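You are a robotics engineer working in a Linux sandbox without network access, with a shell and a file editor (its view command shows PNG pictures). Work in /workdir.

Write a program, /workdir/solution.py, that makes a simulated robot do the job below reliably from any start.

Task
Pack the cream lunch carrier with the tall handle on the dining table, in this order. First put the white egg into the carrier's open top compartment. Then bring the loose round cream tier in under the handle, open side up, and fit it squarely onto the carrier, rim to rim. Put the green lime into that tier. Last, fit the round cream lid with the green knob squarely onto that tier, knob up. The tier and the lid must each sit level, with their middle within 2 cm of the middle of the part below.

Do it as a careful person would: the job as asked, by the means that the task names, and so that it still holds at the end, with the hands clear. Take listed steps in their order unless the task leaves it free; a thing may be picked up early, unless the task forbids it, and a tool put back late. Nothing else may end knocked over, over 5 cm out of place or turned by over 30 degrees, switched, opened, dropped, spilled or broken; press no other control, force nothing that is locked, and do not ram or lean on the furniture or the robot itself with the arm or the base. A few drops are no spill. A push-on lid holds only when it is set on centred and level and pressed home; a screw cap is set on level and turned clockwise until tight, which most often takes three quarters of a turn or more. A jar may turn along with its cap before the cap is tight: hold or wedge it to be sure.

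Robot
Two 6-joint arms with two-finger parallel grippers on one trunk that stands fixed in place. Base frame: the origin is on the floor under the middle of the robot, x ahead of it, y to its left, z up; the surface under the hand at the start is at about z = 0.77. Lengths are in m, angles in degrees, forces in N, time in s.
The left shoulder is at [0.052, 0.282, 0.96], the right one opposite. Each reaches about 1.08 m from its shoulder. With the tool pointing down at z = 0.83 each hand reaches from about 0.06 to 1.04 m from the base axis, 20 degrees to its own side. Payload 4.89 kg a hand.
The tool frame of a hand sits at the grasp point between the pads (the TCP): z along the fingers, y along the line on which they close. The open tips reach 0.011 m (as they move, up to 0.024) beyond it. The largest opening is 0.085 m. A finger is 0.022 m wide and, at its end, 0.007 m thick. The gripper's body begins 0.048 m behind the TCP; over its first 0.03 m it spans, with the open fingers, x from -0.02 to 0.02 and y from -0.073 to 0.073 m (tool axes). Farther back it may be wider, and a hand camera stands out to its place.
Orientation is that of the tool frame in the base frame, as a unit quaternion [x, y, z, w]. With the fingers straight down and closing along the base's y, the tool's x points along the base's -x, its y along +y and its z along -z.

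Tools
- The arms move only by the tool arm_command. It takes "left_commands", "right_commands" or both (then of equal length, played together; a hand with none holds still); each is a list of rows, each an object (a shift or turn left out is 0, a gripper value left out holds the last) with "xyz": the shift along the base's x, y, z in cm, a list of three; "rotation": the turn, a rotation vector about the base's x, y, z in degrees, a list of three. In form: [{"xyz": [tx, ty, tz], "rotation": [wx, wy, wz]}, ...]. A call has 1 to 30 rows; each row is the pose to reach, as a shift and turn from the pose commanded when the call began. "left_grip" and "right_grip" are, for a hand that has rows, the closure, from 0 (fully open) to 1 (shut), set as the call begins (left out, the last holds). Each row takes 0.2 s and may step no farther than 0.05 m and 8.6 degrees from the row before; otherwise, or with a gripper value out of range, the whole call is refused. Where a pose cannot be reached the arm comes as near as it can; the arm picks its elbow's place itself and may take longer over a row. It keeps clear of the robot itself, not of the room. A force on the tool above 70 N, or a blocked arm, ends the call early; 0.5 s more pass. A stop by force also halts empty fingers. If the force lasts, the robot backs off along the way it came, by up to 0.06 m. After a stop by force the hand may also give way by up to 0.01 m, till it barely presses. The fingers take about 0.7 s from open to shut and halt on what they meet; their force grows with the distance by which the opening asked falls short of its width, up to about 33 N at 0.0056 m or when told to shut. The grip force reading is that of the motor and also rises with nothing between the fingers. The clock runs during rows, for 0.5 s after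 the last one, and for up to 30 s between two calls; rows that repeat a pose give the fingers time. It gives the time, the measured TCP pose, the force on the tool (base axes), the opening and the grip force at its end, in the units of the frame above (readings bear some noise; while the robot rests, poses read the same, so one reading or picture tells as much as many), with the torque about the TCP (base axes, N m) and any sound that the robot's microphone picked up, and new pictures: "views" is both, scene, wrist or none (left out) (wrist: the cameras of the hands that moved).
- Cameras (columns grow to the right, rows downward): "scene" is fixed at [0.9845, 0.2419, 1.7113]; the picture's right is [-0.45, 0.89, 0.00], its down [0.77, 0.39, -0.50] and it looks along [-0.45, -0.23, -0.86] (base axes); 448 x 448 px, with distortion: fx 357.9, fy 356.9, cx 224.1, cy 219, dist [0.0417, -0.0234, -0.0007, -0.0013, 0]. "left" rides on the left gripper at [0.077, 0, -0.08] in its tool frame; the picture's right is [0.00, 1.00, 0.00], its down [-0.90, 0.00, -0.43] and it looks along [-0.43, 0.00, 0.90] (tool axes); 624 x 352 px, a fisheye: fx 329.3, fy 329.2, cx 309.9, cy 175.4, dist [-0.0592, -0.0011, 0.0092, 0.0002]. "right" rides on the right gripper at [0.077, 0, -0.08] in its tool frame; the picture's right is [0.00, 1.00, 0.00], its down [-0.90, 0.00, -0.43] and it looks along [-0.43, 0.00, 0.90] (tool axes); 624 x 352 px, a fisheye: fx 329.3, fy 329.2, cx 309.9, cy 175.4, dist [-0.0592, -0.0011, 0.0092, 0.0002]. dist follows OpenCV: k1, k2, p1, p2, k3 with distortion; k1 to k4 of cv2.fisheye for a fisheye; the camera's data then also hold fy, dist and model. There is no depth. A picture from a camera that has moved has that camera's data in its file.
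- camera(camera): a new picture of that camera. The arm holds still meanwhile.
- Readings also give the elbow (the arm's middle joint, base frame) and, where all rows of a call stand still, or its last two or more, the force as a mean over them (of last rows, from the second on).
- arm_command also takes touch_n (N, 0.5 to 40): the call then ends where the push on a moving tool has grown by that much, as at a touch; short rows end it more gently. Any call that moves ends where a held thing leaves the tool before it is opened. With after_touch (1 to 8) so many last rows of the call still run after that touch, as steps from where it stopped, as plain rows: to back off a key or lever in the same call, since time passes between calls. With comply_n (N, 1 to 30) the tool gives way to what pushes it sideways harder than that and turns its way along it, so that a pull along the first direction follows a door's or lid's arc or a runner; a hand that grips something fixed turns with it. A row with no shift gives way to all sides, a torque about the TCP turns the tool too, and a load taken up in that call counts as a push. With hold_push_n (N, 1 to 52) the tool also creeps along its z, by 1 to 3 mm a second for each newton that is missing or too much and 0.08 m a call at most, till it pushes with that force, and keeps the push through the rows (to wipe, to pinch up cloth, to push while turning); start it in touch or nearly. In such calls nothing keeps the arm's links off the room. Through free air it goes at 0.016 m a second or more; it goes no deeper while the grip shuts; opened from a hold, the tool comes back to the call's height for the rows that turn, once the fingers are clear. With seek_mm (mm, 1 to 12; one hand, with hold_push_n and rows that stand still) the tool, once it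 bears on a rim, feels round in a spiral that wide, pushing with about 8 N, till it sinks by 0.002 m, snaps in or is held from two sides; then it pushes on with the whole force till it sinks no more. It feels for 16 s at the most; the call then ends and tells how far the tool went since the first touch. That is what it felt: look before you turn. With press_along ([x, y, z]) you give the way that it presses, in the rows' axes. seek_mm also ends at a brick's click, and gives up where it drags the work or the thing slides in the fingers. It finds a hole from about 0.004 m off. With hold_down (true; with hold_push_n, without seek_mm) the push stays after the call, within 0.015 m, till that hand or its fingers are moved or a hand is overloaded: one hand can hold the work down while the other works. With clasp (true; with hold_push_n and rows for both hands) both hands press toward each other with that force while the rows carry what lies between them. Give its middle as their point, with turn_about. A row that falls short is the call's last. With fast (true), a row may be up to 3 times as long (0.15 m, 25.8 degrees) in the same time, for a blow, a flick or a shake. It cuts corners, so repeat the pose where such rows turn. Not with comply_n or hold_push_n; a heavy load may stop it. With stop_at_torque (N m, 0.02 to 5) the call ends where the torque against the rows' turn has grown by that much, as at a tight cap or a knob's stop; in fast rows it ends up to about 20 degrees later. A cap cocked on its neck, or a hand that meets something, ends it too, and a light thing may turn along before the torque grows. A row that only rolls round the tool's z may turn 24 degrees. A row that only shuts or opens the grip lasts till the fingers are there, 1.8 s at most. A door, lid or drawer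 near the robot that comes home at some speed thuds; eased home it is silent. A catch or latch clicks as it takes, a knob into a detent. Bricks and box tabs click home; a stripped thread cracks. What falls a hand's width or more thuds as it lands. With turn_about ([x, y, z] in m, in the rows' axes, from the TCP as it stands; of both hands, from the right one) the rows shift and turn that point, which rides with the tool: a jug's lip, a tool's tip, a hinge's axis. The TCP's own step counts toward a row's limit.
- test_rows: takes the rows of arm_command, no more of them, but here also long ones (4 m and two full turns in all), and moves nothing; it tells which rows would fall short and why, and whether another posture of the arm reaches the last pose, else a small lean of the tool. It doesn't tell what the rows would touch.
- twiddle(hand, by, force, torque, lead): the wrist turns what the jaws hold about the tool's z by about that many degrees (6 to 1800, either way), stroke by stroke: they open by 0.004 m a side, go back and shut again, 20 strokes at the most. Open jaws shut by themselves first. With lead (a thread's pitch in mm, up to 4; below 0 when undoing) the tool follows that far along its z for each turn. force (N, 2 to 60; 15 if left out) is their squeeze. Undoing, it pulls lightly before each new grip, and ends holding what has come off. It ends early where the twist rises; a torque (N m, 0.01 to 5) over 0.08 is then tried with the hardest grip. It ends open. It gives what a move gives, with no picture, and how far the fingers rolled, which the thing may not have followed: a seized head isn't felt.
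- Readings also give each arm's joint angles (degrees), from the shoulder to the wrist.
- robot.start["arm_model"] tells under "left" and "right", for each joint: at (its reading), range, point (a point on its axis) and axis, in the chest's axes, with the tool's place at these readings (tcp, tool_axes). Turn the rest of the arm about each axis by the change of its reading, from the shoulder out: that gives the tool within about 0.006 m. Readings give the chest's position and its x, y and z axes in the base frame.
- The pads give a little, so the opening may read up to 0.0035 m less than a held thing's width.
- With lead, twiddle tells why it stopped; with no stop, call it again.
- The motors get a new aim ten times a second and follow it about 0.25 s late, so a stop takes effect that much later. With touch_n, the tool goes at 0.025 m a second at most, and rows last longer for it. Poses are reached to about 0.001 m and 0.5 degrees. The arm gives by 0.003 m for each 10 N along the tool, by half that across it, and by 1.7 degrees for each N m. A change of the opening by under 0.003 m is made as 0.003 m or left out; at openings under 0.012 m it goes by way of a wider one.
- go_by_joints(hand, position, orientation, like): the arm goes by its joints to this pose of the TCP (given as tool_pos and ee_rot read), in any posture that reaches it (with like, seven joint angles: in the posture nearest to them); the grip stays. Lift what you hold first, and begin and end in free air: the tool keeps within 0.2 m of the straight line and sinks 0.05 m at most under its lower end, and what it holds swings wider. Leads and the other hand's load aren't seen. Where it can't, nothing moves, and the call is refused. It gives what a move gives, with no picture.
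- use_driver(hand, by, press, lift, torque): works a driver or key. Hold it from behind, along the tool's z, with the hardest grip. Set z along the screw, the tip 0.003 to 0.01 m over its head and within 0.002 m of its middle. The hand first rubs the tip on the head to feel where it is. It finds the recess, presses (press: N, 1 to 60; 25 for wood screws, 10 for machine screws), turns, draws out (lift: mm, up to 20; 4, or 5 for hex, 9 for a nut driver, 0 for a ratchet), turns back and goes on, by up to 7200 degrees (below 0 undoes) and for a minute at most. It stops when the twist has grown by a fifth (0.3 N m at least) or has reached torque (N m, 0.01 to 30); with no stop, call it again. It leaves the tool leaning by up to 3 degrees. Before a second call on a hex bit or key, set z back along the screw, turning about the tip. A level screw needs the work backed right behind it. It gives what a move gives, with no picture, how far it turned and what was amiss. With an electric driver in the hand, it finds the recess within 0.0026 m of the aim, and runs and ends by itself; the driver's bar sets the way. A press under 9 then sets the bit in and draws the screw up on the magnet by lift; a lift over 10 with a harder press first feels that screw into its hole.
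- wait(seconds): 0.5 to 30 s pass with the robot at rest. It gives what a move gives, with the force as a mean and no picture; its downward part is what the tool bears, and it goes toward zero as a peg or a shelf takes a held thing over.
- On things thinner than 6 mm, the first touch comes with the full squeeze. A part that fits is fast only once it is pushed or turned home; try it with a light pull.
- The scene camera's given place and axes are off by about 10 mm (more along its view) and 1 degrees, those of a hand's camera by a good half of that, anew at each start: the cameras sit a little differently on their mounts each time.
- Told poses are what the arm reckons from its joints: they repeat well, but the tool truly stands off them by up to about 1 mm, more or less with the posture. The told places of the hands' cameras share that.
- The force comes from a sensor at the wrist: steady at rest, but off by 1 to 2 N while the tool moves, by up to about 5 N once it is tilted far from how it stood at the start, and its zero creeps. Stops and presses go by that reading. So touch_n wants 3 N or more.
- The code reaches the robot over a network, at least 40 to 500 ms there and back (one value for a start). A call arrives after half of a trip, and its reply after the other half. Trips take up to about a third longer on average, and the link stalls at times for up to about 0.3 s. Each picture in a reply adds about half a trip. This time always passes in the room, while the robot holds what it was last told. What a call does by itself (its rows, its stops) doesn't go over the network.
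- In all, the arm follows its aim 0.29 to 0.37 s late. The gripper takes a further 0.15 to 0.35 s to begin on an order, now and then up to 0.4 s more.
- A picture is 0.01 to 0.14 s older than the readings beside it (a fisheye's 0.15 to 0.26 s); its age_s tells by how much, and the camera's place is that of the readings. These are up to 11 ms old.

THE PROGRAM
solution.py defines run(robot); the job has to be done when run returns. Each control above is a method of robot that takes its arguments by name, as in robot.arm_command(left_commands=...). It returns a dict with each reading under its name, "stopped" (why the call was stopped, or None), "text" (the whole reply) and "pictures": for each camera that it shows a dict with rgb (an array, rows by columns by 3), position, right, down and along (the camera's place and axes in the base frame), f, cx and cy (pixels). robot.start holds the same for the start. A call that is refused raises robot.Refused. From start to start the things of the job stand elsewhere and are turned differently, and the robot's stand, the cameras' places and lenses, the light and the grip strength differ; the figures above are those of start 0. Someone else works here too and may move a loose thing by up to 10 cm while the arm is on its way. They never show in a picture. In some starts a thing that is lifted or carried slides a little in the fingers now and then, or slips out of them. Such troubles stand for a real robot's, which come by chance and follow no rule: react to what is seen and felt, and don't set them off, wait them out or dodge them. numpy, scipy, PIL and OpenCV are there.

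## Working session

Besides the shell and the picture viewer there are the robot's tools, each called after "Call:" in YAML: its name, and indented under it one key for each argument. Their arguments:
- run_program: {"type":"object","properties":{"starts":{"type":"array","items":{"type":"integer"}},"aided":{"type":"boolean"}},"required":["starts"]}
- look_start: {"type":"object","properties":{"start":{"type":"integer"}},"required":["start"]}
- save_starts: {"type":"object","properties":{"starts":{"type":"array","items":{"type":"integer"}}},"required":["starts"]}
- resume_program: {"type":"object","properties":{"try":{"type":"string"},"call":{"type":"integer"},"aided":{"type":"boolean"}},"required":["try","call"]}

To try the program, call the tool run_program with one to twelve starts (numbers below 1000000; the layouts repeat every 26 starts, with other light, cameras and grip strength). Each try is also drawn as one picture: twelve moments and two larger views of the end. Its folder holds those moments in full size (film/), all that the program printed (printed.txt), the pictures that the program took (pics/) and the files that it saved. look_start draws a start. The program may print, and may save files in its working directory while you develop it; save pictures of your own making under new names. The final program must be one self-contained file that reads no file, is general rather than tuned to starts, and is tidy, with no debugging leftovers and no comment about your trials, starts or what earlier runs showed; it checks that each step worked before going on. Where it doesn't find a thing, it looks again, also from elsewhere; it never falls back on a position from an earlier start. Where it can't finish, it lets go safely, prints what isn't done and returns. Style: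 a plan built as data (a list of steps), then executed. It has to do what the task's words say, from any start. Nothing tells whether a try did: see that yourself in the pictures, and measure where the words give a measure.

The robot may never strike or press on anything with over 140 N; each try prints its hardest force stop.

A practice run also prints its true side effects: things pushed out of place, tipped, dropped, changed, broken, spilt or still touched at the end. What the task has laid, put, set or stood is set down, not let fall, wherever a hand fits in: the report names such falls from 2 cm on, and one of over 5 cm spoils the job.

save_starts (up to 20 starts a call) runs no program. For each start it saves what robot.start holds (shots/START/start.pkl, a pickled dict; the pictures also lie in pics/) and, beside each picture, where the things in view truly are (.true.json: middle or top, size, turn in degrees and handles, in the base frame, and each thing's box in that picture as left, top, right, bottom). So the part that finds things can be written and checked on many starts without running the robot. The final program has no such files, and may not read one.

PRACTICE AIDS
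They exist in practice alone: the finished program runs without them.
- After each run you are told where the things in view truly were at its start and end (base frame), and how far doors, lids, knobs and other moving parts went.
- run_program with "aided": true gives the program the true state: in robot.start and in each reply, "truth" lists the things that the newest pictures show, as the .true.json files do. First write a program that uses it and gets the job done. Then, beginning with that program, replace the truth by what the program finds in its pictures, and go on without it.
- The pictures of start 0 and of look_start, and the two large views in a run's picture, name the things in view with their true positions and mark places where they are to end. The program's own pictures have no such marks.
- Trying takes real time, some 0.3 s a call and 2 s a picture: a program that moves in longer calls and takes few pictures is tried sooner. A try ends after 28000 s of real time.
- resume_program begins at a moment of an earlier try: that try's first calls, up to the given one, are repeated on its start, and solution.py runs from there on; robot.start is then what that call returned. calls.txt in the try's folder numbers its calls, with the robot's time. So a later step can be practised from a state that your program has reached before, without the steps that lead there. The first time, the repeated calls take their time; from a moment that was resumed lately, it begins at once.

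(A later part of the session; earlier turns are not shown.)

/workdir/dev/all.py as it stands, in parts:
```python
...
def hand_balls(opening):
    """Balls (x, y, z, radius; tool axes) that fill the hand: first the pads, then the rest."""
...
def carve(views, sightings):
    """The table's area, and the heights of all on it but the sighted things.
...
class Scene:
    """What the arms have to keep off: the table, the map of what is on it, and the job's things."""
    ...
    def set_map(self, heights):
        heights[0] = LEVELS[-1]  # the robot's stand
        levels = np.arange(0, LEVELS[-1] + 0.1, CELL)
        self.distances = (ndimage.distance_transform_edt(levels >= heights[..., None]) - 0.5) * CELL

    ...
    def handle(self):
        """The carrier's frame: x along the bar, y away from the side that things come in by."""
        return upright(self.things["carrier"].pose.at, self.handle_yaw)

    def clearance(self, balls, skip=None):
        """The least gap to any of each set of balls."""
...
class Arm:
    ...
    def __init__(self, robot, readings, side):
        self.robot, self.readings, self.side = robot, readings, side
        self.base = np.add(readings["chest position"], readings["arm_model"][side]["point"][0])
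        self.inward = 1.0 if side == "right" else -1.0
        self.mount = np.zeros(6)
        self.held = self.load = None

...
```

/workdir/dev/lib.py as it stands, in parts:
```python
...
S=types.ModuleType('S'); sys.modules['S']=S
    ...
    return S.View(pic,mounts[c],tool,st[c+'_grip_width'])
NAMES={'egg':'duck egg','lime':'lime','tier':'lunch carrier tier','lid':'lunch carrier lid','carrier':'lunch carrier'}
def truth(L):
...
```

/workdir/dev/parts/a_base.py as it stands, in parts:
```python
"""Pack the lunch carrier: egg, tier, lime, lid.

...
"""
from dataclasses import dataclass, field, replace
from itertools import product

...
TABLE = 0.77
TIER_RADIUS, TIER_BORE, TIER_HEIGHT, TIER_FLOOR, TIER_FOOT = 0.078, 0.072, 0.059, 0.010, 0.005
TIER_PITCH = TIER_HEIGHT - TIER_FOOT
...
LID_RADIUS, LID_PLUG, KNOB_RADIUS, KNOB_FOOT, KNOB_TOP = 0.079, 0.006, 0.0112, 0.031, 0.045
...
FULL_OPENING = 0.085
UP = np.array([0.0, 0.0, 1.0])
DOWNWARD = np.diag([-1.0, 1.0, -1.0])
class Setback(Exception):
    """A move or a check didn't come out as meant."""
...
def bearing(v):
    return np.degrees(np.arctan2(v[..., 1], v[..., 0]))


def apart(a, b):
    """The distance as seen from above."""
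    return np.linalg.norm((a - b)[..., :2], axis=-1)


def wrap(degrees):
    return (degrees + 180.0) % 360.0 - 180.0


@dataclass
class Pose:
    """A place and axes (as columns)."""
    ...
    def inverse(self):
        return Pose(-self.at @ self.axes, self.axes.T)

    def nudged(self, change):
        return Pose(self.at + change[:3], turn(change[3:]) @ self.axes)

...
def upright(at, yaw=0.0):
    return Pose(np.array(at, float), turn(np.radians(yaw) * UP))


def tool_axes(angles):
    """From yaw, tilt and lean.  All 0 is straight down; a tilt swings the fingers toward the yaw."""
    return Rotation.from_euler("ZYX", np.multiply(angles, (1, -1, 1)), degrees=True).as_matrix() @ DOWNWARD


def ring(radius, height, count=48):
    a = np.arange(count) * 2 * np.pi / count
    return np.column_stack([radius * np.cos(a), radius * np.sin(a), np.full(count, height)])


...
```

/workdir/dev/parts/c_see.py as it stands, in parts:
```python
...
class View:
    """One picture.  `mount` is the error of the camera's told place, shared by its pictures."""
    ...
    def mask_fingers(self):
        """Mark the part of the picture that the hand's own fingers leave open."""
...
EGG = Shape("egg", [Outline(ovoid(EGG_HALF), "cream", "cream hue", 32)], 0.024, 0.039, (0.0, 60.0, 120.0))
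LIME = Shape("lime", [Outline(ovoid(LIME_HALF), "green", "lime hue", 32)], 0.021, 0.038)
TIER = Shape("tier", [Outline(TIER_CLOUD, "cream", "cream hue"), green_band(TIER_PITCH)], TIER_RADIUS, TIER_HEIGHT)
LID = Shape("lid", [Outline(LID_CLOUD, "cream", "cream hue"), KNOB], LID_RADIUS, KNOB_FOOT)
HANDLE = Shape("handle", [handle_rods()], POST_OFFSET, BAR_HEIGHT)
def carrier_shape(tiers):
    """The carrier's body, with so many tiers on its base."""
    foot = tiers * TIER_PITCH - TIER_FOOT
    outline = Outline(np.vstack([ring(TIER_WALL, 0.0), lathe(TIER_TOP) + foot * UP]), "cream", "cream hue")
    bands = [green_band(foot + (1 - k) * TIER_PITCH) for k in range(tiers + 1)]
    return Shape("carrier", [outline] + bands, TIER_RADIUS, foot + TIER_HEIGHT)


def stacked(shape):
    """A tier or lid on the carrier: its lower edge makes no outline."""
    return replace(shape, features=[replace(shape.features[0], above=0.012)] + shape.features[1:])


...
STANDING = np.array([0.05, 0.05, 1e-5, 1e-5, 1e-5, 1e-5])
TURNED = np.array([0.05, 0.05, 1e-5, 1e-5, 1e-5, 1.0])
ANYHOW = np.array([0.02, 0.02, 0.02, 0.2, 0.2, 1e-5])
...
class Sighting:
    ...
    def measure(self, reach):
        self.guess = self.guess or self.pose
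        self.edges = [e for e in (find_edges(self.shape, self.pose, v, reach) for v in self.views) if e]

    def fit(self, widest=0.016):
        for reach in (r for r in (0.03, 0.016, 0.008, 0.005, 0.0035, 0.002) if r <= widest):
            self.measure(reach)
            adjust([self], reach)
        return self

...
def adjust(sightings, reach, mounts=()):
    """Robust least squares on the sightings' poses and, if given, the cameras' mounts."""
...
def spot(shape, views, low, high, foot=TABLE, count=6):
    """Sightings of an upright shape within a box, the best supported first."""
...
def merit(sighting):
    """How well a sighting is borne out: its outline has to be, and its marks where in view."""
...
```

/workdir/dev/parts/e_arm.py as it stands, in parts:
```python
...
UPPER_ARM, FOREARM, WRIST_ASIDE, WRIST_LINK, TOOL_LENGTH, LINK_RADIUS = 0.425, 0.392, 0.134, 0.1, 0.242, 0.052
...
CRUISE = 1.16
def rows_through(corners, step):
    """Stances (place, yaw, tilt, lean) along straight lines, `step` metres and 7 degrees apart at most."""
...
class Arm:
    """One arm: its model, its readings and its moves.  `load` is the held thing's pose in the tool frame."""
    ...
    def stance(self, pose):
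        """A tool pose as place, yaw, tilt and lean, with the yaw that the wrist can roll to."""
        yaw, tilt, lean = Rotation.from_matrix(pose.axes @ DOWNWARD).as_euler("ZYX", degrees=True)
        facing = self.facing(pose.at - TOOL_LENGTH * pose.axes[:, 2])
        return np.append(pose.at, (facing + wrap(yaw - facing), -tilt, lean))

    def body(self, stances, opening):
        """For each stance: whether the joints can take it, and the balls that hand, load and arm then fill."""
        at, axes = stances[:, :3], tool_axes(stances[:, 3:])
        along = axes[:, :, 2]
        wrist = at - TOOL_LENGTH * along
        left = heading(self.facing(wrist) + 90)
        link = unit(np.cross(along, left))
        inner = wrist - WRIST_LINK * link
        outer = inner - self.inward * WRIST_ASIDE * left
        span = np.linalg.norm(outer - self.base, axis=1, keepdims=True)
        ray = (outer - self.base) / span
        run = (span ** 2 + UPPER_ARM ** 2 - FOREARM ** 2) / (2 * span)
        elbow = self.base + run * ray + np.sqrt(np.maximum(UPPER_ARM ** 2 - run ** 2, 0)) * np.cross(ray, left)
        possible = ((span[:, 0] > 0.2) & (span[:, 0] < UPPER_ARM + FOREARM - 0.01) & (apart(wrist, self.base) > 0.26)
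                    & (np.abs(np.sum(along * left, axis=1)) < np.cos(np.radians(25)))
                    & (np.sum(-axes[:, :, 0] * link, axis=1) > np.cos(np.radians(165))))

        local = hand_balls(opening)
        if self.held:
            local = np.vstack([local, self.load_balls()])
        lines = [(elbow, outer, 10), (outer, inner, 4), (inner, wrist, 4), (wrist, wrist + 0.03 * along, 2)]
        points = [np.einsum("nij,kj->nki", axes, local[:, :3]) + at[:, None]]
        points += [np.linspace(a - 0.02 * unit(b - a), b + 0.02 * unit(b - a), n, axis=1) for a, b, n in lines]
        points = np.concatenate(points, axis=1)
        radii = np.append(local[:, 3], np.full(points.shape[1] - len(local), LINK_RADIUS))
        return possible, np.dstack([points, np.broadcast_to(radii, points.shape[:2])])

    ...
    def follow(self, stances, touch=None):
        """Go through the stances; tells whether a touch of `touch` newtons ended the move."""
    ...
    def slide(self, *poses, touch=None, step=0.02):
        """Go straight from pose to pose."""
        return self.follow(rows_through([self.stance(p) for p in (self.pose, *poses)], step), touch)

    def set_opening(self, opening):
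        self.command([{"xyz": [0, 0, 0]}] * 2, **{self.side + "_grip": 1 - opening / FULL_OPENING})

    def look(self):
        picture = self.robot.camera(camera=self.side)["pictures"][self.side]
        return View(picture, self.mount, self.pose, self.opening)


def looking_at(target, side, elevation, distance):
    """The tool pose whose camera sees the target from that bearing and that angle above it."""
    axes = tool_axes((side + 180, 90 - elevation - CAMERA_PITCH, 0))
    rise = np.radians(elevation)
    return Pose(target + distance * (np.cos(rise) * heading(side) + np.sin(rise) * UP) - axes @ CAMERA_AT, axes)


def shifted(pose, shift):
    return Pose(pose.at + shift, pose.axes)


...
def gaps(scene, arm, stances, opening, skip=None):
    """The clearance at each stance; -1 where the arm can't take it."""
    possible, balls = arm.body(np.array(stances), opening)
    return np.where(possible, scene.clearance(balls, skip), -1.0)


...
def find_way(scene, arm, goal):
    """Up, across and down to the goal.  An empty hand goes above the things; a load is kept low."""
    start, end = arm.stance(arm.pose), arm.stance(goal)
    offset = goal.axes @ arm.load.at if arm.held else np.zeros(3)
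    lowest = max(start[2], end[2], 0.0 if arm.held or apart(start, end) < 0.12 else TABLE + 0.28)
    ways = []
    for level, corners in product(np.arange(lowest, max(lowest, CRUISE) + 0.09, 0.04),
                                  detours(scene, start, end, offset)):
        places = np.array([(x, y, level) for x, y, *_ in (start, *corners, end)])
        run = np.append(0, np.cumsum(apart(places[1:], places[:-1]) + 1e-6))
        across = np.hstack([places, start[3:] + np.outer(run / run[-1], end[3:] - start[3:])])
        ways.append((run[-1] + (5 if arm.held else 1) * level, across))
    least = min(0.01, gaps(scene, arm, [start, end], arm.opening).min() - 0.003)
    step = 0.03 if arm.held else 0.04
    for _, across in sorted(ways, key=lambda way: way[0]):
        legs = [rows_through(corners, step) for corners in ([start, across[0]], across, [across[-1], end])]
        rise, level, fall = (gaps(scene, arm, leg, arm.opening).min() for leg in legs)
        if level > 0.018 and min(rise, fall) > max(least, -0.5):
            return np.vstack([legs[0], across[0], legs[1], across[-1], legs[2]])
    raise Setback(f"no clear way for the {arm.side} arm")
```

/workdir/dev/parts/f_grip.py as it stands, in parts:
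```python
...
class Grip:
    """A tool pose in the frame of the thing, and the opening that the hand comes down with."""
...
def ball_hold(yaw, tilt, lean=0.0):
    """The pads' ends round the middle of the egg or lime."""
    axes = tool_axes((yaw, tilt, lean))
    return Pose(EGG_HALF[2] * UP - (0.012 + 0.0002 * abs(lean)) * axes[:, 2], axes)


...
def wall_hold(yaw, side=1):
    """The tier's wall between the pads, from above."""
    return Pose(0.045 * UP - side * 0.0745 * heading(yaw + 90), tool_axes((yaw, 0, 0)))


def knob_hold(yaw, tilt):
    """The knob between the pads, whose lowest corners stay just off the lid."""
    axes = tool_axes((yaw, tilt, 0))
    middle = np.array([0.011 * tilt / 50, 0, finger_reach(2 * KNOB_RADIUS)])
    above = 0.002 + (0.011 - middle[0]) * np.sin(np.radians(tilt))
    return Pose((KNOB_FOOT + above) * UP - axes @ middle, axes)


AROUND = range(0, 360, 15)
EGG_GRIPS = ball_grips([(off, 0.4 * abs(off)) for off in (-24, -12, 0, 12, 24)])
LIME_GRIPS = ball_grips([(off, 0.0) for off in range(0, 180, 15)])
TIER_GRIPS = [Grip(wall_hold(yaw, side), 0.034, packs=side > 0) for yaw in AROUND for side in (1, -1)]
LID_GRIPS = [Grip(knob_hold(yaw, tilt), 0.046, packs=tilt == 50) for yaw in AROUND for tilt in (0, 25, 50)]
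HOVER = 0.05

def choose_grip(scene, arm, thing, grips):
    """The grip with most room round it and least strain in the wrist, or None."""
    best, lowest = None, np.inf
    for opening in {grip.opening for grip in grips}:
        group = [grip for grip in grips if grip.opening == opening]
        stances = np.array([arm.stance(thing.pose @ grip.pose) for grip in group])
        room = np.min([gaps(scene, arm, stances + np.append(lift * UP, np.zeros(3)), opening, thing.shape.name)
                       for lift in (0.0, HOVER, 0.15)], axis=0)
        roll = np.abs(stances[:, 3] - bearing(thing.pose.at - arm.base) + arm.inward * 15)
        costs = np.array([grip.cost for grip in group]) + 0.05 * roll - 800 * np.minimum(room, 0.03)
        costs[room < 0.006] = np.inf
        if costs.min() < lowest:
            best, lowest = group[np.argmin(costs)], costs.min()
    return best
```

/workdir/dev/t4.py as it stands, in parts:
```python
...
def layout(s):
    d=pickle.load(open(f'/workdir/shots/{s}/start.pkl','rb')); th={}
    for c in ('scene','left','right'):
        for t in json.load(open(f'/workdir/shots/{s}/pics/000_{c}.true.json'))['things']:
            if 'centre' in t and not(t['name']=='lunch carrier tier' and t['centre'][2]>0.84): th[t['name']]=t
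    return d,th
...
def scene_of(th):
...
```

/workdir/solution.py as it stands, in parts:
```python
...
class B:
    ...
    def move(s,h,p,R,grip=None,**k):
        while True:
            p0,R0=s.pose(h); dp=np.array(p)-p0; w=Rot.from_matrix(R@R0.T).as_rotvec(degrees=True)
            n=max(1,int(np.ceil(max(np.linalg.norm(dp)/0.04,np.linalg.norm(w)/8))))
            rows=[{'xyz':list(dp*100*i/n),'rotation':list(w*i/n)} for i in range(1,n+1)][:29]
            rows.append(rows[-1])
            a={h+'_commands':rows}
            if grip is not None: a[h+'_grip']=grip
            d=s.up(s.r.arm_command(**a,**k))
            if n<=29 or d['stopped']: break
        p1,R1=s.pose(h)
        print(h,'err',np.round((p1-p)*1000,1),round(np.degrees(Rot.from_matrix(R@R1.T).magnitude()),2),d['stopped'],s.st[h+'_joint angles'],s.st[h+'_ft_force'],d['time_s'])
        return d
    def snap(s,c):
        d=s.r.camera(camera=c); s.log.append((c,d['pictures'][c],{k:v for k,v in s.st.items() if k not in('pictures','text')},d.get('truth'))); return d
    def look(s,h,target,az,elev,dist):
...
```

```bash
cd /workdir/dev; python3 - <<'E'
p='parts/e_arm.py'; s=open(p).read()
a=s.index('        possible = ((span'); b=s.index('        local = hand_balls(opening)')
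s=s[:a]+'''        bend = np.degrees(np.arccos(np.abs(np.sum(along * left, axis=1))))
        roll = np.degrees(np.arccos(np.clip(np.sum(-axes[:, :, 0] * link, axis=1), -1, 1)))
        leeway = np.min([span[:, 0] - 0.18, UPPER_ARM + FOREARM - 0.003 - span[:, 0], apart(wrist, self.base) - 0.24,
                         0.002 * (bend - 15), 0.002 * (172 - roll)], axis=0)

'''+s[b:]
s=s.replace("return possible, np.dstack","return leeway, np.dstack")
s=s.replace('"""For each stance: whether the joints can take it, and the balls that hand, load and arm then fill."""','"""For each stance: the leeway to the joints\' limits, and the balls that hand, load and arm fill."""')
s=s.replace('''    """The clearance at each stance; -1 where the arm can't take it."""
    possible, balls = arm.body(np.array(stances), opening)
    return np.where(possible, scene.clearance(balls, skip), -1.0)
''','''    """How far each stance is from a collision or a joint's limit."""
    leeway, balls = arm.body(np.array(stances), opening)
    return np.minimum(leeway, scene.clearance(balls, skip))
''')
s=s.replace('''    least = min(0.01, gaps(scene, arm, [start, end], arm.opening).min() - 0.003)
''','''    leaving, arriving = gaps(scene, arm, [start, end], arm.opening)
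''')
s=s.replace("if level > 0.018 and min(rise, fall) > max(least, -0.5):","if level > 0.018 and rise > min(0.01, leaving - 0.005) and fall > np.clip(arriving - 0.003, 0.0, 0.01):")
open(p,'w').write(s)
p='parts/c_see.py'; s=open(p).read()
s=s.replace('''@dataclass
class Sighting:''','''@dataclass(eq=False)
class Sighting:''')
open(p,'w').write(s)
E
cat > parts/g_plan.py <<'E'
# ------------------------------------------------------------------ the plan

@dataclass
class Step:
    """One thing to pack.  Ways are lists of (outward, upward) from the place where it comes to rest."""
    words: str
    shape: Shape
    grips: list
    hold: Pose          # the tool in the thing's frame as it goes in
    side: float         # the tool's yaw from the handle's as it goes in
    close_to: float
    widths: tuple       # the openings at which it is well held
    open_to: float
    rest: float         # its foot above that of the topmost tier
    way_in: list
    way_out: list
    stacks: bool = False


BALL_WAY = [(0.120, 0.085), (0.035, 0.061), (0.012, 0.018), (0.010, 0.008)]
BALL_WAY_OUT = [(0.003, 0.012), (0.025, 0.055), (0.100, 0.075)]

PLAN = [
    Step("put the egg into the top compartment", EGG, EGG_GRIPS, ball_hold(0, 28), side=90,
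         close_to=0.038, widths=(0.036, 0.060), open_to=0.051, rest=TIER_FLOOR,
         way_in=BALL_WAY, way_out=BALL_WAY_OUT),
    Step("fit the loose tier onto the carrier", TIER, TIER_GRIPS, wall_hold(0), side=0,
         close_to=0.0, widths=(0.003, 0.016), open_to=0.024, rest=TIER_PITCH, stacks=True,
         way_in=[(0.125, 0.040), (0.090, 0.016), (0.0, 0.016)], way_out=[(0.0, 0.048), (0.070, 0.060)]),
    Step("put the lime into that tier", LIME, LIME_GRIPS, ball_hold(0, 30), side=90,
         close_to=0.036, widths=(0.034, 0.047), open_to=0.050, rest=TIER_FLOOR,
         way_in=BALL_WAY, way_out=BALL_WAY_OUT),
    Step("fit the lid onto that tier", LID, LID_GRIPS, knob_hold(0, 50), side=90,
         close_to=0.0, widths=(0.015, 0.027), open_to=0.046, rest=TIER_HEIGHT - LID_PLUG, stacks=True,
         way_in=[(0.125, 0.040), (0.070, 0.014), (0.0, 0.014)], way_out=[(0.010, 0.005), (0.110, 0.030)]),
]

# Places (x, y) and yaws from which each hand surveys the table, first and from elsewhere.
SURVEYS = [
    {"left": [(0.76, 0.10, 45), (0.74, 0.36, -90), (0.38, 0.36, 0)],
     "right": [(0.68, -0.42, 90), (0.72, -0.08, -90), (0.60, 0.08, 60), (0.40, 0.10, 0), (0.40, -0.22, 0)]},
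    {"left": [(0.50, 0.05, 100), (0.84, 0.22, -20), (0.60, 0.44, -120), (0.42, 0.22, 20)],
     "right": [(0.50, -0.40, 60), (0.86, -0.30, 110), (0.76, -0.04, 10), (0.48, -0.04, -100), (0.45, -0.25, -10)]},
]
PARKED = {"left": Pose(np.array([0.30, 0.62, 1.28]), DOWNWARD), "right": Pose(np.array([0.42, -0.42, CRUISE]), DOWNWARD)}
ATTEMPTS = 14
TOUCH = 4.0


E
cat > parts/h_job.py <<'E'
# ------------------------------------------------------------------ doing it

def differ(a, b, distance, degrees):
    return (np.linalg.norm(a.at - b.at) > distance
            or Rotation.from_matrix(a.axes @ b.axes.T).magnitude() > np.radians(degrees))


def squared(load):
    """A round thing's pose in the tool frame, spun so that its y lies along the tool's."""
    return load @ upright(np.zeros(3), bearing(load.axes[1]) - 90)


class Job:
    """The right hand packs; the left one watches it, and hands on what the right one can't take."""

    def __init__(self, robot):
        readings = dict(robot.start)
        self.left, self.right = Arm(robot, readings, "left"), Arm(robot, readings, "right")
        self.scene = Scene()
        self.things = self.scene.things
        self.records = []
        self.to_do = list(PLAN)
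        self.tiers = 1
        self.top = None
        self.surveys = self.misfits = 0

    # -------------------------------------------------------------- moving

    def go(self, arm, pose):
        if differ(arm.pose, pose, 0.002, 1.5):
            arm.follow(find_way(self.scene, arm, pose))

    def park(self, arm):
        self.go(arm, PARKED[arm.side])

    def feel(self, arm, step):
        """Check that the thing is still in the hand."""
        if not (step.widths[0] < arm.opening < step.widths[1] and arm.squeeze > 3.0):
            arm.held = None
            raise Setback(f"the {step.shape.name} isn't in the hand")

    # -------------------------------------------------------------- seeing

    def calibrate(self, sightings, reaches=(0.0035, 0.002)):
        """Refine these sightings together with all earlier ones and the cameras' mounts."""
        self.records += [s for s in sightings if s not in self.records]
        for reach in reaches:
            for sighting in sightings:
                sighting.measure(reach)
            adjust(self.records, reach, (self.left.mount, self.right.mount))

    def survey(self):
        """Look over the whole table with both hands: find the things, and map the rest."""
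        stations = SURVEYS[self.surveys % len(SURVEYS)]
        self.surveys += 1
        for arm in (self.right, self.left):
            if "carrier" not in self.things:
                arm.slide(shifted(arm.pose, max(0.0, CRUISE - arm.pose.at[2]) * UP), step=0.04)
        views = []
        for arm, other in ((self.left, self.right), (self.right, self.left)):
            self.park(other)
            arm.set_opening(FULL_OPENING)
            for x, y, yaw in stations[arm.side]:
                self.go(arm, Pose(np.array([x, y, CRUISE]), tool_axes((yaw, 0, 0))))
                views.append(arm.look())
        self.study(views)

    def study(self, views):
        shapes = [carrier_shape(self.tiers)] + [step.shape for step in self.to_do]
        earlier = list(self.records)
        for least in (0.1, 0.4, 0.55)[2 if earlier else 0:]:
            found = {}
            for s in sorted((s for shape in shapes for s in spot(shape, views, (0.25, -0.55), (1.08, 0.6))),
                            key=merit, reverse=True):
                if s.shape.name not in found and merit(s) > least and stands_free(s, found):
                    found[s.shape.name] = s
            self.records = list(earlier)
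            self.calibrate(list(found.values()), (0.012, 0.008, 0.005, 0.0035, 0.002)[0 if least < 0.2 else 2:])
            for view in views:
                view.mask_fingers()
        if "carrier" not in found:
            self.records = earlier
            raise Setback("the carrier isn't seen")
        self.things.clear()
        self.things.update(found)
        self.see_handle(views)
        self.top = self.see_top(views)
        self.scene.area, heights = carve(views, found.values())
        self.scene.set_map(heights)

    def see_handle(self, views):
        at = self.things["carrier"].pose.at
        slack = TURNED * (0.02, 0.02, 1, 1, 1, 1)
        best = max((Sighting(HANDLE, upright(at, yaw), views, slack).fit(0.008) for yaw in range(-80, 91, 10)),
                   key=merit)
        if merit(best) > 0.15:
            self.scene.handle_yaw = wrap(2 * best.pose.yaw) / 2

    def see_top(self, views):
        """The pose of the carrier's topmost tier, which has some play."""
        guess = upright(self.things["carrier"].pose.at + (self.tiers * TIER_PITCH - TIER_FOOT) * UP)
        top = Sighting(stacked(TIER), guess, views, STANDING).fit(0.008)
        return top.pose if merit(top) > 0.3 and apart(top.pose.at, guess.at) < 0.012 else guess

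    def see_again(self, name, views, shape=None, undisturbed=True):
        """Find a thing where it was, or else nearby.  Tells whether it is seen."""
        old = self.things[name]
        new = Sighting(shape or old.shape, old.pose, views, old.slack).fit(0.008)
        if merit(new) < 0.6:
            others = {key: thing for key, thing in self.things.items() if key != name}
            nearby = spot(new.shape, views, old.pose.at[:2] - 0.14, old.pose.at[:2] + 0.14)
            new = max([new] + [s for s in nearby if stands_free(s, others)], key=merit)
        if merit(new) < 0.4:
            return False
        if undisturbed and old.views and not differ(new.pose, old.pose, 0.005, 15):
            old.views = old.views + views
            new = old
        self.things[name] = new
        if merit(new) > 0.6:
            self.calibrate([new])
        return True

    def watch_carrier(self):
        """Pictures from both hands, with the carrier found anew in them."""
        was = self.things["carrier"].pose
        for side, elevation in ((115, 35), (140, 45), (95, 55)):
            target = self.things["carrier"].pose.at + (self.tiers * TIER_PITCH + 0.05) * UP
            self.go(self.left, looking_at(target, self.scene.handle_yaw + side, elevation, 0.34))
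            views = [self.left.look(), self.right.look()]
            if self.see_again("carrier", views, carrier_shape(self.tiers), undisturbed=False):
                if apart(self.things["carrier"].pose.at, was.at) > 0.012:
                    self.see_handle(views)
                self.top = self.see_top(views)
                return views
        raise Setback("the carrier isn't seen")

    def see_load(self, arm, views):
        """Measure how a tier or lid lies in the fingers."""
        guess = arm.pose @ arm.load
        starts = [np.zeros(6)] + [sign * row for row in np.diag([0.006] * 3 + [0.12] * 3)[:5] for sign in (1, -1)]
        best = max((Sighting(arm.held, guess.nudged(start), views, ANYHOW, guess).fit(0.008) for start in starts),
                   key=merit)
        if merit(best) > 0.35:
            arm.load = squared(arm.pose.inverse() @ best.pose)

    # -------------------------------------------------------------- taking and setting down

    def fetch(self, step):
        """Take the thing from the table; if that can't be as it has to go in, move it to a better place."""
        thing = self.things[step.shape.name]
        for arm, other, grips in ((self.right, self.left, [grip for grip in step.grips if grip.packs]),
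                                  (self.left, self.right, step.grips), (self.right, self.left, step.grips)):
            grip = choose_grip(self.scene, arm, thing, grips)
            if grip:
                self.park(other)
                self.take(arm, step, grip)
                if arm is self.left or not grip.packs:
                    self.set_down(arm, step)
                return
        del self.things[step.shape.name]
        raise Setback(f"no hand can get at the {step.shape.name}")

    def take(self, arm, step, grip):
        name = step.shape.name

        def aim():
            if not self.see_again(name, [arm.look()]):
                del self.things[name]
                raise Setback(f"the {name} isn't where it was")
            target = self.things[name].pose @ grip.pose
            if differ(target, planned, 0.012, 20):
                raise Setback(f"the {name} has moved")
            return target

        planned = self.things[name].pose @ grip.pose
        arm.set_opening(grip.opening)
        self.go(arm, shifted(planned, HOVER * UP))
        try:
            planned = aim()
            if arm.slide(shifted(planned, 0.9 * HOVER * UP), planned, touch=TOUCH, step=0.005):
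                raise Setback(f"the hand met something over the {name}")
            planned = aim()
            if differ(planned, arm.pose, 0.002, 10):
                arm.slide(planned, touch=TOUCH)
            self.close_on(arm, step, grip.pose)
            del self.things[name]
        finally:
            arm.slide(shifted(arm.pose, HOVER * UP), step=0.01)
        self.feel(arm, step)
        if step.stacks:
            self.see_load(arm, [arm.look()])

    def close_on(self, arm, step, hold):
        """Shut the fingers on the thing, or open them again if it isn't between them."""
        opening = arm.opening
        arm.set_opening(step.close_to)
        if arm.squeeze < 8.0 and not step.stacks:
            arm.set_opening(step.close_to - 0.003)
        try:
            self.feel(arm, step)
        except Setback:
            arm.set_opening(min(opening, FULL_OPENING))
            raise
        arm.held, arm.load = step.shape, squared((hold if step.stacks else step.hold).inverse())

    def free_places(self, arm, step):
        """Tool poses that stand the load on the open table where the right hand can take it, nearest first."""
        inland = ndimage.distance_transform_edt(self.scene.area) * CELL > step.shape.radius + 0.05
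        places = np.array([(GRID_X[i], GRID_Y[j], TABLE) for i, j in np.argwhere(inland) if i % 5 == j % 5 == 0])
        balls = np.column_stack([places + 0.01 * UP, np.full(len(places), step.shape.radius)])
        places = places[self.scene.clearance(balls[:, None]) > 0.05]
        packing = [grip for grip in step.grips if grip.packs]
        for at in sorted(places, key=lambda at: apart(at, arm.pose(arm.load.at))):
            thing = Sighting(step.shape, upright(at), [], TURNED if len(step.shape.yaws) > 1 else STANDING)
            holds = [Grip(upright(np.zeros(3), yaw) @ arm.load.inverse(), arm.opening) for yaw in AROUND]
            hold = choose_grip(self.scene, arm, thing, holds, 0.025)
            if hold:
                thing.pose = thing.pose @ hold.pose @ arm.load
                if choose_grip(self.scene, self.right, thing, packing, 0.025):
                    yield thing

    def set_down(self, arm, step):
        for thing in islice(self.free_places(arm, step), 0, 12, 4):
            down = thing.pose @ arm.load.inverse()
            self.go(arm, shifted(down, 2 * HOVER * UP))
            self.feel(arm, step)
            arm.slide(shifted(down, -0.015 * UP), touch=TOUCH, step=0.004)
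            standing = arm.pose.at[2] < down.at[2] + 0.015
            if standing:
                arm.set_opening(max(step.open_to, arm.opening + 0.012))
                arm.held = None
                self.things[step.shape.name] = replace(thing, pose=upright(thing.pose.at, thing.pose.yaw * (step.shape is EGG)))
            arm.slide(shifted(arm.pose, HOVER * UP))
            if standing:
                return
        raise Setback(f"no room to set the {step.shape.name} down")

    # -------------------------------------------------------------- at the carrier

    def along(self, pose, way):
        return [shifted(pose, up * UP - out * self.scene.handle.axes[:, 1]) for out, up in way]

    def seat(self, step):
        return upright(self.top.at + step.rest * UP, self.scene.handle_yaw + step.side)

    def place(self, step):
        """Bring the load to the carrier's side, measure both, go in under the handle and lower it."""
        arm = self.right
        for _ in range(3):
            gate = self.along(self.seat(step) @ arm.load.inverse(), step.way_in)[0]
            self.go(arm, gate)
            self.feel(arm, step)
            views = self.watch_carrier()
            if step.stacks:
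                self.see_load(arm, views)
            home = self.seat(step) @ arm.load.inverse()
            way = self.along(home, step.way_in)
            if step.stacks and not self.fits_through(step, home, way):
                self.park(self.left)
                self.set_down(arm, step)
                raise Setback(f"the {step.shape.name} lay askew in the hand")
            if not differ(way[0], gate, 0.015, 6):
                break
        try:
            if arm.slide(*way, touch=TOUCH + 1, step=0.005):
                raise Setback(f"the {step.shape.name} met something on the way in")
            touched = arm.slide(shifted(way[-1], (home.at[2] - way[-1].at[2] - 0.014) * UP), touch=TOUCH, step=0.002)
            self.feel(arm, step)
            high = arm.pose.at[2] - home.at[2]
            if not touched or high > (0.0028 if step.stacks and self.misfits < 2 else 0.012):
                self.misfits += 1
                raise Setback(f"the {step.shape.name} didn't settle")
        except Setback:
            self.back_out(step, way)
            raise
        self.let_go(step)

    def fits_through(self, step, home, way):
        """Whether the hand, turned so that its load is level, still clears the handle."""
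        arm = self.right
        _, balls = arm.body(rows_through([arm.stance(p) for p in way], 0.01), arm.opening)
        hand = balls[:, PAD_BALLS:len(hand_balls(0.0))]
        return not differ(home, self.seat(step) @ step.hold, 0.03, 20) and self.scene.clearance(hand, "carrier").min() > 0.003

    def back_out(self, step, way):
        arm = self.right
        if not step.widths[0] < arm.opening < step.widths[1]:
            return self.let_go(step)
        outward = -self.scene.handle.axes[:, 1]
        arm.slide(*[p for p in reversed(way) if (p.at - arm.pose.at) @ outward > -0.003] or way[:1], step=0.008)

    def let_go(self, step):
        arm = self.right
        arm.set_opening(max(step.open_to, arm.opening + 0.006))
        arm.held = None
        arm.slide(*self.along(arm.pose, step.way_out), step=0.01)

    def see_in_carrier(self, step):
        """Look for the thing in or on the carrier."""
        self.right.set_opening(FULL_OPENING)
        self.go(self.right, looking_at(self.top.at + (step.rest + 0.02) * UP, self.scene.handle_yaw - 90,
                                       40 if step.stacks else 60, 0.30))
        views = self.watch_carrier()
        seat = upright(self.seat(step).at)
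        if step.stacks:
            starts = [(x, y, 0, 0, 0, 0) for x, y in product((-0.015, 0, 0.015), repeat=2)]
            tries = [Sighting(stacked(step.shape), seat.nudged(np.array(s)), views, ANYHOW, seat).fit() for s in starts]
        else:
            slack = TURNED if len(step.shape.yaws) > 1 else STANDING
            starts = np.vstack([np.zeros(3), ring(0.022, 0, 6), ring(0.045, 0, 12)])
            tries = [Sighting(step.shape, upright(seat.at + s, yaw), views, slack).fit()
                     for s, yaw in product(starts, step.shape.yaws)]
            tries = [s for s in tries if apart(s.pose.at, seat.at) < TIER_BORE - 0.015]
        best = max(tries, key=merit, default=None)
        return best.pose if best and merit(best) > 0.3 else None

    def check(self, step):
        """Tells whether the thing sits as it should; one that is stacked askew is taken up again."""
        pose = self.see_in_carrier(step)
        if pose is None or not step.stacks:
            return pose is not None
        seat = self.seat(step)
        if apart(pose.at, seat.at) < 0.010 and pose.tilt < 2.5 and pose.at[2] < seat.at[2] + 0.004:
            return True
        arm = self.right
        grip = pose @ upright(np.zeros(3), seat.yaw) @ step.hold
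        way = self.along(grip, step.way_out)
        arm.set_opening(step.open_to + 0.008)
        self.go(arm, way[-1])
        try:
            arm.slide(*reversed(way), grip, touch=TOUCH, step=0.005)
            self.close_on(arm, step, step.hold)
        except Setback:
            arm.slide(*way, step=0.01)
            raise
        arm.slide(*reversed(self.along(shifted(grip, (seat.at[2] - pose.at[2] + 0.003) * UP), step.way_in)), step=0.008)
        raise Setback(f"the {step.shape.name} sat askew")

    # -------------------------------------------------------------- the steps

    def advance(self, step):
        """Do what the thing's state calls for; tells whether it is seen in its place."""
        name = step.shape.name
        if self.left.held:
            self.set_down(self.left, step)
        if not self.right.held and name not in self.things:
            self.survey()
            if name not in self.things:
                return self.check(step)
        if not self.right.held:
            self.fetch(step)
        if self.right.held:
            self.place(step)
            return self.check(step)
        return False

    def take_stock(self, step):
        for arm in (self.left, self.right):
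            if arm.held:
                arm.set_opening(step.close_to)
                with suppress(Setback):
                    self.feel(arm, step)

    def carry_out(self, step):
        self.misfits = 0
        for _ in range(ATTEMPTS):
            try:
                self.take_stock(step)
                if self.advance(step):
                    self.to_do.remove(step)
                    self.tiers += step.shape is TIER
                    self.top = self.seat(step) if step.shape is TIER else self.top
                    self.things["carrier"].shape = self.things["carrier"].shape
                    return True
            except Setback as setback:
                print(f"{step.words}: {setback}")
        return False

    def finish(self):
        """Leave the hands empty and clear of everything."""
        for arm in (self.left, self.right):
            with suppress(Setback):
                if arm.held:
                    self.set_down(arm, self.to_do[0])
            with suppress(Setback):
                self.park(arm)
        for step in self.to_do:
            print(f"Not done: {step.words}.")


def stands_free(sighting, others):
    return all(apart(sighting.pose.at, other.pose.at) > sighting.shape.radius + other.shape.radius - 0.005
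               for other in others.values())


def run(robot):
    job = Job(robot)
    for step in PLAN:
        if not job.carry_out(step):
            break
    job.finish()
E
python3 - <<'E'
p='/workdir/dev/parts/a_base.py'; s=open(p).read()
s=s.replace("from dataclasses import","from contextlib import suppress\nfrom dataclasses import").replace("from itertools import product","from itertools import islice, product")
open(p,'w').write(s)
p='/workdir/dev/parts/f_grip.py'; s=open(p).read()
s=s.replace("def choose_grip(scene, arm, thing, grips):","def choose_grip(scene, arm, thing, grips, least=0.006):").replace("room < 0.006","room < least")
open(p,'w').write(s)
p='/workdir/dev/parts/g_plan.py'; s=open(p).read()
s=s.replace("@dataclass\nclass Step","@dataclass(eq=False)\nclass Step")
open(p,'w').write(s)
E
cat > t5.py <<'E'
from t4 import *
for nm,G,w in (('egg',S.EGG_GRIPS,0.042),('lid',S.LID_GRIPS,0.022),('tier',S.TIER_GRIPS,0.008)):
    lo=min((g.pose(S.hand_balls(o)[:,:3])[:,2]-S.hand_balls(o)[:,3]).min() for g in G for o in (g.opening,w)); print(nm,'lowest',lo)
d,th=layout(0); sc=scene_of(th); job=S.Job(types.SimpleNamespace(start=d)); job.scene=sc; R=job.right
for st,tiers,w in zip(S.PLAN,(1,1,2,2),(0.042,0.008,0.04,0.022)):
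    job.top=S.upright(sc.handle.at+[0,0,tiers*0.054-0.005]); sc.things['carrier'].shape=S.carrier_shape(tiers)
    R.held=None; load=S.squared(st.hold.inverse()); home=job.seat(st)@load.inverse()
    way=job.along(home,st.way_in); way.append(S.shifted(way[-1],(home.at[2]-way[-1].at[2])*S.UP))
    out=[way[-1]]+job.along(way[-1],st.way_out)
    for lab,ww,o in (('in',way,w),('out',out,st.open_to)):
        rows=S.rows_through([R.stance(p) for p in ww],0.004); lee,b=R.body(rows,o)
        rim=job.top.at[2]+0.059
        wall=np.hypot(np.maximum(abs(S.apart(b[...,:3],job.top.at)-0.075)-0.003,0),np.maximum(b[...,2]-rim,0))-b[...,3]
        print(st.shape.name,lab,'handle',sc.clearance(b,'carrier').min().round(4),'wall',wall.min().round(4),np.unravel_index(wall.argmin(),wall.shape),'leeway',lee.min().round(3))
    R.held,R.load=st.shape,load
    print('   gate',R.stance(way[0]),S.gaps(sc,R,[R.stance(way[0])],w))
    R.held=None
    p=S.looking_at(job.top.at+(st.rest+0.02)*S.UP,-90,40 if st.stacks else 60,0.30); print('   look',R.stance(p),S.gaps(sc,R,[R.stance(p)],0.085))
    for side,el in ((115, 35), (140, 45), (95, 55)):
        p=S.looking_at(sc.handle.at+(tiers*0.054+0.05)*S.UP,side,el,0.34); print('   left',job.left.stance(p),S.gaps(sc,job.left,[job.left.stance(p)],0.085))
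for k in S.SURVEYS:
    for side,A in (('left',job.left),('right',R)):
        print(side,S.gaps(sc,A,[A.stance(S.Pose(np.array([x,y,1.16]),S.tool_axes((a,0,0)))) for x,y,a in k[side]]+[A.stance(S.PARKED[side])],0.085))
E
python3 t5.py
```

```text
egg lowest 0.0036554865292204274
lid lowest 0.02741894928065975
tier lowest 0.020719568547200338
egg in handle 0.0389 wall 0.0069 (np.int64(41), np.int64(22)) leeway 0.095
egg out handle 0.0357 wall 0.0047 (np.int64(0), np.int64(22)) leeway 0.095
   gate [ 0.71   -0.3956  0.9439 90.     28.      0.    ] [0.0459]
   look [ 0.71   -0.337   1.0351 90.      4.5     0.    ] [0.048]
   left [  0.6373  -0.114    1.0373 -65.      29.5     -0.    ] [0.0504]
   left [  0.6019  -0.1793   1.0647 -40.      19.5      0.    ] [0.0518]
   left [  0.7008  -0.1645   1.0863 -85.       9.5     -0.    ] [0.0039]
tier in handle 0.0179 wall 0.0162 (np.int64(38), np.int64(0)) leeway 0.15
tier out handle 0.0051 wall 0.0227 (np.int64(0), np.int64(0)) leeway 0.15
   gate [ 0.71   -0.4695  0.958   0.     -0.      0.    ] [0.035]
   look [ 0.71   -0.3966  1.045  90.     24.5    -0.    ] [0.048]
   left [  0.6373  -0.114    1.0373 -65.      29.5     -0.    ] [0.0504]
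   left [  0.6019  -0.1793   1.0647 -40.      19.5      0.    ] [0.0518]
   left [  0.7008  -0.1645   1.0863 -85.       9.5     -0.    ] [0.0039]
lime in handle 0.0309 wall 0.0069 (np.int64(41), np.int64(22)) leeway 0.091
lime out handle 0.0323 wall 0.0039 (np.int64(0), np.int64(22)) leeway 0.091
   gate [ 0.71   -0.396   0.9977 90.     30.      0.    ] [0.0474]
   look [ 0.71   -0.337   1.0891 90.      4.5     0.    ] [0.048]
   left [  0.6373  -0.114    1.0913 -65.      29.5     -0.    ] [0.0486]
   left [  0.6019  -0.1793   1.1187 -40.      19.5      0.    ] [0.0509]
   left [  0.7008  -0.1645   1.1403 -85.       9.5     -0.    ] [-0.0212]
lid in handle 0.0126 wall 0.0426 (np.int64(15), np.int64(3)) leeway 0.055
lid out handle 0.0231 wall 0.047 (np.int64(12), np.int64(3)) leeway 0.055
   gate [ 0.71   -0.4063  1.0229 90.     50.      0.    ] [0.034]
   look [ 0.71   -0.3966  1.098  90.     24.5    -0.    ] [0.048]
   left [  0.6373  -0.114    1.0913 -65.      29.5     -0.    ] [0.0486]
   left [  0.6019  -0.1793   1.1187 -40.      19.5      0.    ] [0.0509]
   left [  0.7008  -0.1645   1.1403 -85.       9.5     -0.    ] [-0.0212]
left [0.0214 0.0501 0.048  0.048 ]
right [0.048  0.0443 0.0497 0.048  0.048  0.048 ]
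left [ 0.048  -0.0088  0.048   0.048   0.048 ]
right [ 0.048  -0.0119 -0.0012  0.048   0.048   0.048 ]
```

```bash
cd /workdir/dev; df -h /workdir | tail -1; python3 - <<'E'
p='parts/g_plan.py'; s=open(p).read()
s=s.replace("way_out=[(0.0, 0.048), (0.070, 0.060)]","way_out=[(0.004, 0.046), (0.070, 0.060)]")
s=s.replace("(0.76, 0.10, 45)","(0.75, 0.11, 45)").replace("(0.84, 0.22, -20)","(0.79, 0.24, -20)").replace("(0.86, -0.30, 110), (0.76, -0.04, 10)","(0.80, -0.30, 110), (0.73, -0.06, 10)")
open(p,'w').write(s)
p='parts/h_job.py'; s=open(p).read()
s=s.replace("for side, elevation in ((115, 35), (140, 45), (95, 55)):","for side, elevation, distance in ((115, 35, 0.34), (140, 45, 0.36), (100, 45, 0.42)):").replace("side, elevation, 0.34))","side, elevation, distance))")
s=s.replace('''                    self.things["carrier"].shape = self.things["carrier"].shape
''','')
open(p,'w').write(s)
E
cat > tail.py <<'E'


# ================= development only
import pickle as _pk, time as _tm
_LOG, _DBG, _TR, _EV = [], [], {}, []
_NAMES = {'duck egg': 'egg', 'lime': 'lime', 'lunch carrier lid': 'lid', 'lunch carrier': 'carrier'}
def _dbg(*a):
    _DBG.append(' '.join(str(x) for x in a)); open('dbg.txt', 'w').write('\n'.join(_DBG) + '\n')
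def _truth(tr):
    for t in tr or []:
        if 'centre' not in t: continue
        n = _NAMES.get(t['name'])
        if t['name'] == 'lunch carrier tier':
            c = _TR.get('carrier'); n = 'comp' if abs(t['centre'][2] - 0.848) < 0.003 and (c is None or np.hypot(*(np.array(t['centre'])[:2] - c['centre'][:2])) < 0.15) else 'tier'
        if n: _TR[n] = t
def _err(name, pose):
    t = _TR.get(name)
    if not t: return '-'
    return f"{np.round(1000 * (pose.at - (*t['centre'][:2], t['foot_top_z'][0] + np.sin(np.radians(t['tilt'])) * 0.068 * (name in ('tier', 'lid'))) ), 1).tolist()} tilt {pose.tilt:.1f}/{t['tilt']}"
def _look(self):
    r = self.robot.camera(camera=self.side); _truth(r.get('truth'))
    _LOG.append((self.side, r['pictures'][self.side], {k: v for k, v in self.readings.items() if k not in ('pictures', 'text', 'truth', 'arm_model')}, r.get('truth')))
    v = View(r['pictures'][self.side], self.mount, self.pose, self.opening); v.index = len(_LOG) - 1
    return v
Arm.look = _look
_cmd = Arm.command
def _command(self, rows, **o):
    s = _cmd(self, rows, **o); r = self.readings; _truth(r.get('truth'))
    if s or o: _dbg('   ', r['time_s'], self.side, o, (s or '')[:150].replace('the force on the tool changed by as much as was asked; the commanded pose now lies on the row', 'TOUCH')[:110], np.round(self.pose.at, 4).tolist(), 'w', self.opening, self.squeeze, 'F', r[self.side + '_ft_force'], r['text'][r['text'].find('sound'):][:90] if 'sound' in r['text'] else '')
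    return s
Arm.command = _command
def _wrap(name, after):
    f = getattr(Job, name)
    def g(self, *a, **k):
        vs = [x for x in a if isinstance(x, list)]
        ev = dict(name=name, views=[v.index for v in vs[0] if hasattr(v, 'index')] if vs else None, n=len(_LOG), mounts={'left': self.left.mount.copy(), 'right': self.right.mount.copy()}, tiers=self.tiers, truth=dict(_TR), yaw=self.scene.handle_yaw,
                  things={k: (t.pose.at.copy(), t.pose.axes.copy()) for k, t in self.things.items()}, step=self.to_do[0].shape.name if self.to_do else None,
                  load=[(m.side, m.load.at.copy(), m.load.axes.copy()) for m in (self.left, self.right) if m.held], top=None if self.top is None else self.top.at.copy())
        _EV.append(ev); t0 = _tm.process_time()
        r = f(self, *a, **k); ev['truth'] = dict(_TR)
        _dbg(self.left.readings['time_s'], name, ev['views'], after(self, r, *a), f'cpu {_tm.process_time() - t0:.1f}'); return r
    setattr(Job, name, g)
_wrap('study', lambda j, r, v: '\n' + '\n'.join(f'      {n} {_err(n, t.pose)} merit {merit(t):.2f} at {np.round(t.pose.at[:2], 3)}' for n, t in j.things.items()) + f'\n      mounts {np.round(j.left.mount * 1000, 1)} {np.round(j.right.mount * 1000, 1)}')
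_wrap('see_handle', lambda j, r, v: f"yaw {j.scene.handle_yaw:.1f} / {_TR.get('carrier', {}).get('yaw')}")
_wrap('see_top', lambda j, r, v: _err('comp' if j.tiers == 1 else 'tier', r))
_wrap('see_again', lambda j, r, n, *a: f'{n} {r} {_err(n, j.things[n].pose)} merit {merit(j.things[n]) if j.things[n].edges else -1:.2f}')
_wrap('see_load', lambda j, r, arm, v: f'{arm.held.name} {_err(arm.held.name, arm.pose @ arm.load)} load {np.round(arm.load.at * 1000, 1)}')
_wrap('see_in_carrier', lambda j, r, st: f'{st.shape.name} {r and _err(st.shape.name, r)} true {_TR.get(st.shape.name, {}).get("centre")} mounts {np.round(j.left.mount * 1000, 1)} {np.round(j.right.mount * 1000, 1)}')
_wrap('set_down', lambda j, r, arm, st: arm.side)
_print = print
def print(*a):
    _print(*a); _dbg('!!!', *a)
_run = run
def run(robot):
    _truth(robot.start.get('truth'))
    try:
        _run(robot)
    finally:
        _pk.dump(_LOG, open('log.pkl', 'wb')); _pk.dump(_EV, open('ev.pkl', 'wb'))
        _dbg('END', {k: (t['centre'], t['tilt']) for k, t in _TR.items()})
E
cat > build.sh <<'E'
#!/bin/sh
cd /workdir/dev
cat parts/*.py > ../solution.py
[ "$1" = dev ] && cat tail.py >> ../solution.py
python3 -c "compile(open('../solution.py').read(),'s','exec')" && wc -l ../solution.py
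E
chmod +x build.sh; ./build.sh dev; python3 t5.py | tail -4
```

```text
/dev/vda        252G  1.7G   80G   2% /
1295 ../solution.py
left [0.0325 0.0501 0.048  0.048 ]
right [0.048  0.0443 0.0497 0.048  0.048  0.048 ]
left [0.048  0.0364 0.048  0.048  0.048 ]
right [0.048  0.0383 0.0291 0.048  0.048  0.048 ]
```

Call:
run_program:
  starts: [0]
  aided: true

```text
start 0: the program ran to its end; ended at 787 s after 330 calls; force stops 0; side effects: none; picture: runs/006_start0/film.png
truly, at the start (base frame, m): duck egg middle [0.628, 0.033, 0.79], turned -130.0 degrees; lunch carrier tier top [0.71, -0.27, 0.829], turned 180.0 degrees; lunch carrier tier middle [0.409, 0.361, 0.799], turned 43.0 degrees; lunch carrier tier middle [0.71, -0.27, 0.848], turned 180.0 degrees; lime middle [0.382, -0.1, 0.789], turned 168.0 degrees; lunch carrier tier top [0.409, 0.361, 0.78], turned 43.0 degrees; lunch carrier lid middle [0.757, 0.22, 0.792], turned -108.0 degrees; lunch carrier middle [0.71, -0.27, 0.903], turned 180.0 degrees; ice flask lid middle [0.875, -0.08, 0.943], turned 180.0 degrees; peanuts jar lid middle [0.38, 0.05, 0.854], turned 180.0 degrees; toothpick pot lid middle [0.385, 0.52, 0.857], turned 180.0 degrees; ice flask middle [0.875, -0.085, 0.845], turned 180.0 degrees; peanuts jar middle [0.38, 0.05, 0.814], turned 180.0 degrees; toothpick pot middle [0.385, 0.52, 0.808], turned 180.0 degrees
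truly, at the end (base frame, m): lunch carrier tier middle [0.71, -0.271, 0.902], turned -1.0 degrees; lunch carrier tier middle [0.71, -0.27, 0.848], turned 180.0 degrees; lime middle [0.709, -0.266, 0.902], turned -128.0 degrees; lunch carrier tier top [0.71, -0.271, 0.883], turned -1.0 degrees; lunch carrier lid middle [0.757, 0.22, 0.792], turned -108.0 degrees; toothpick pot lid middle [0.385, 0.52, 0.857], turned 180.0 degrees
fit the lid onto that tier: the lid isn't where it was
fit the lid onto that tier: the lid isn't where it was
fit the lid onto that tier: no clear way for the left arm
fit the lid onto that tier: the lid isn't where it was
fit the lid onto that tier: no clear way for the left arm
fit the lid onto that tier: the lid isn't where it was
fit the lid onto that tier: no clear way for the left arm
fit the lid onto that tier: the lid isn't where it was
fit the lid onto that tier: no clear way for the left arm
fit the lid onto that tier: the lid isn't where it was
fit the lid onto that tier: no clear way for the left arm
fit the lid onto that tier: the lid isn't where it was
fit the lid onto that tier: no clear way for the left arm
fit the lid onto that tier: the lid isn't where it was
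Not done: fit the lid onto that tier.
```

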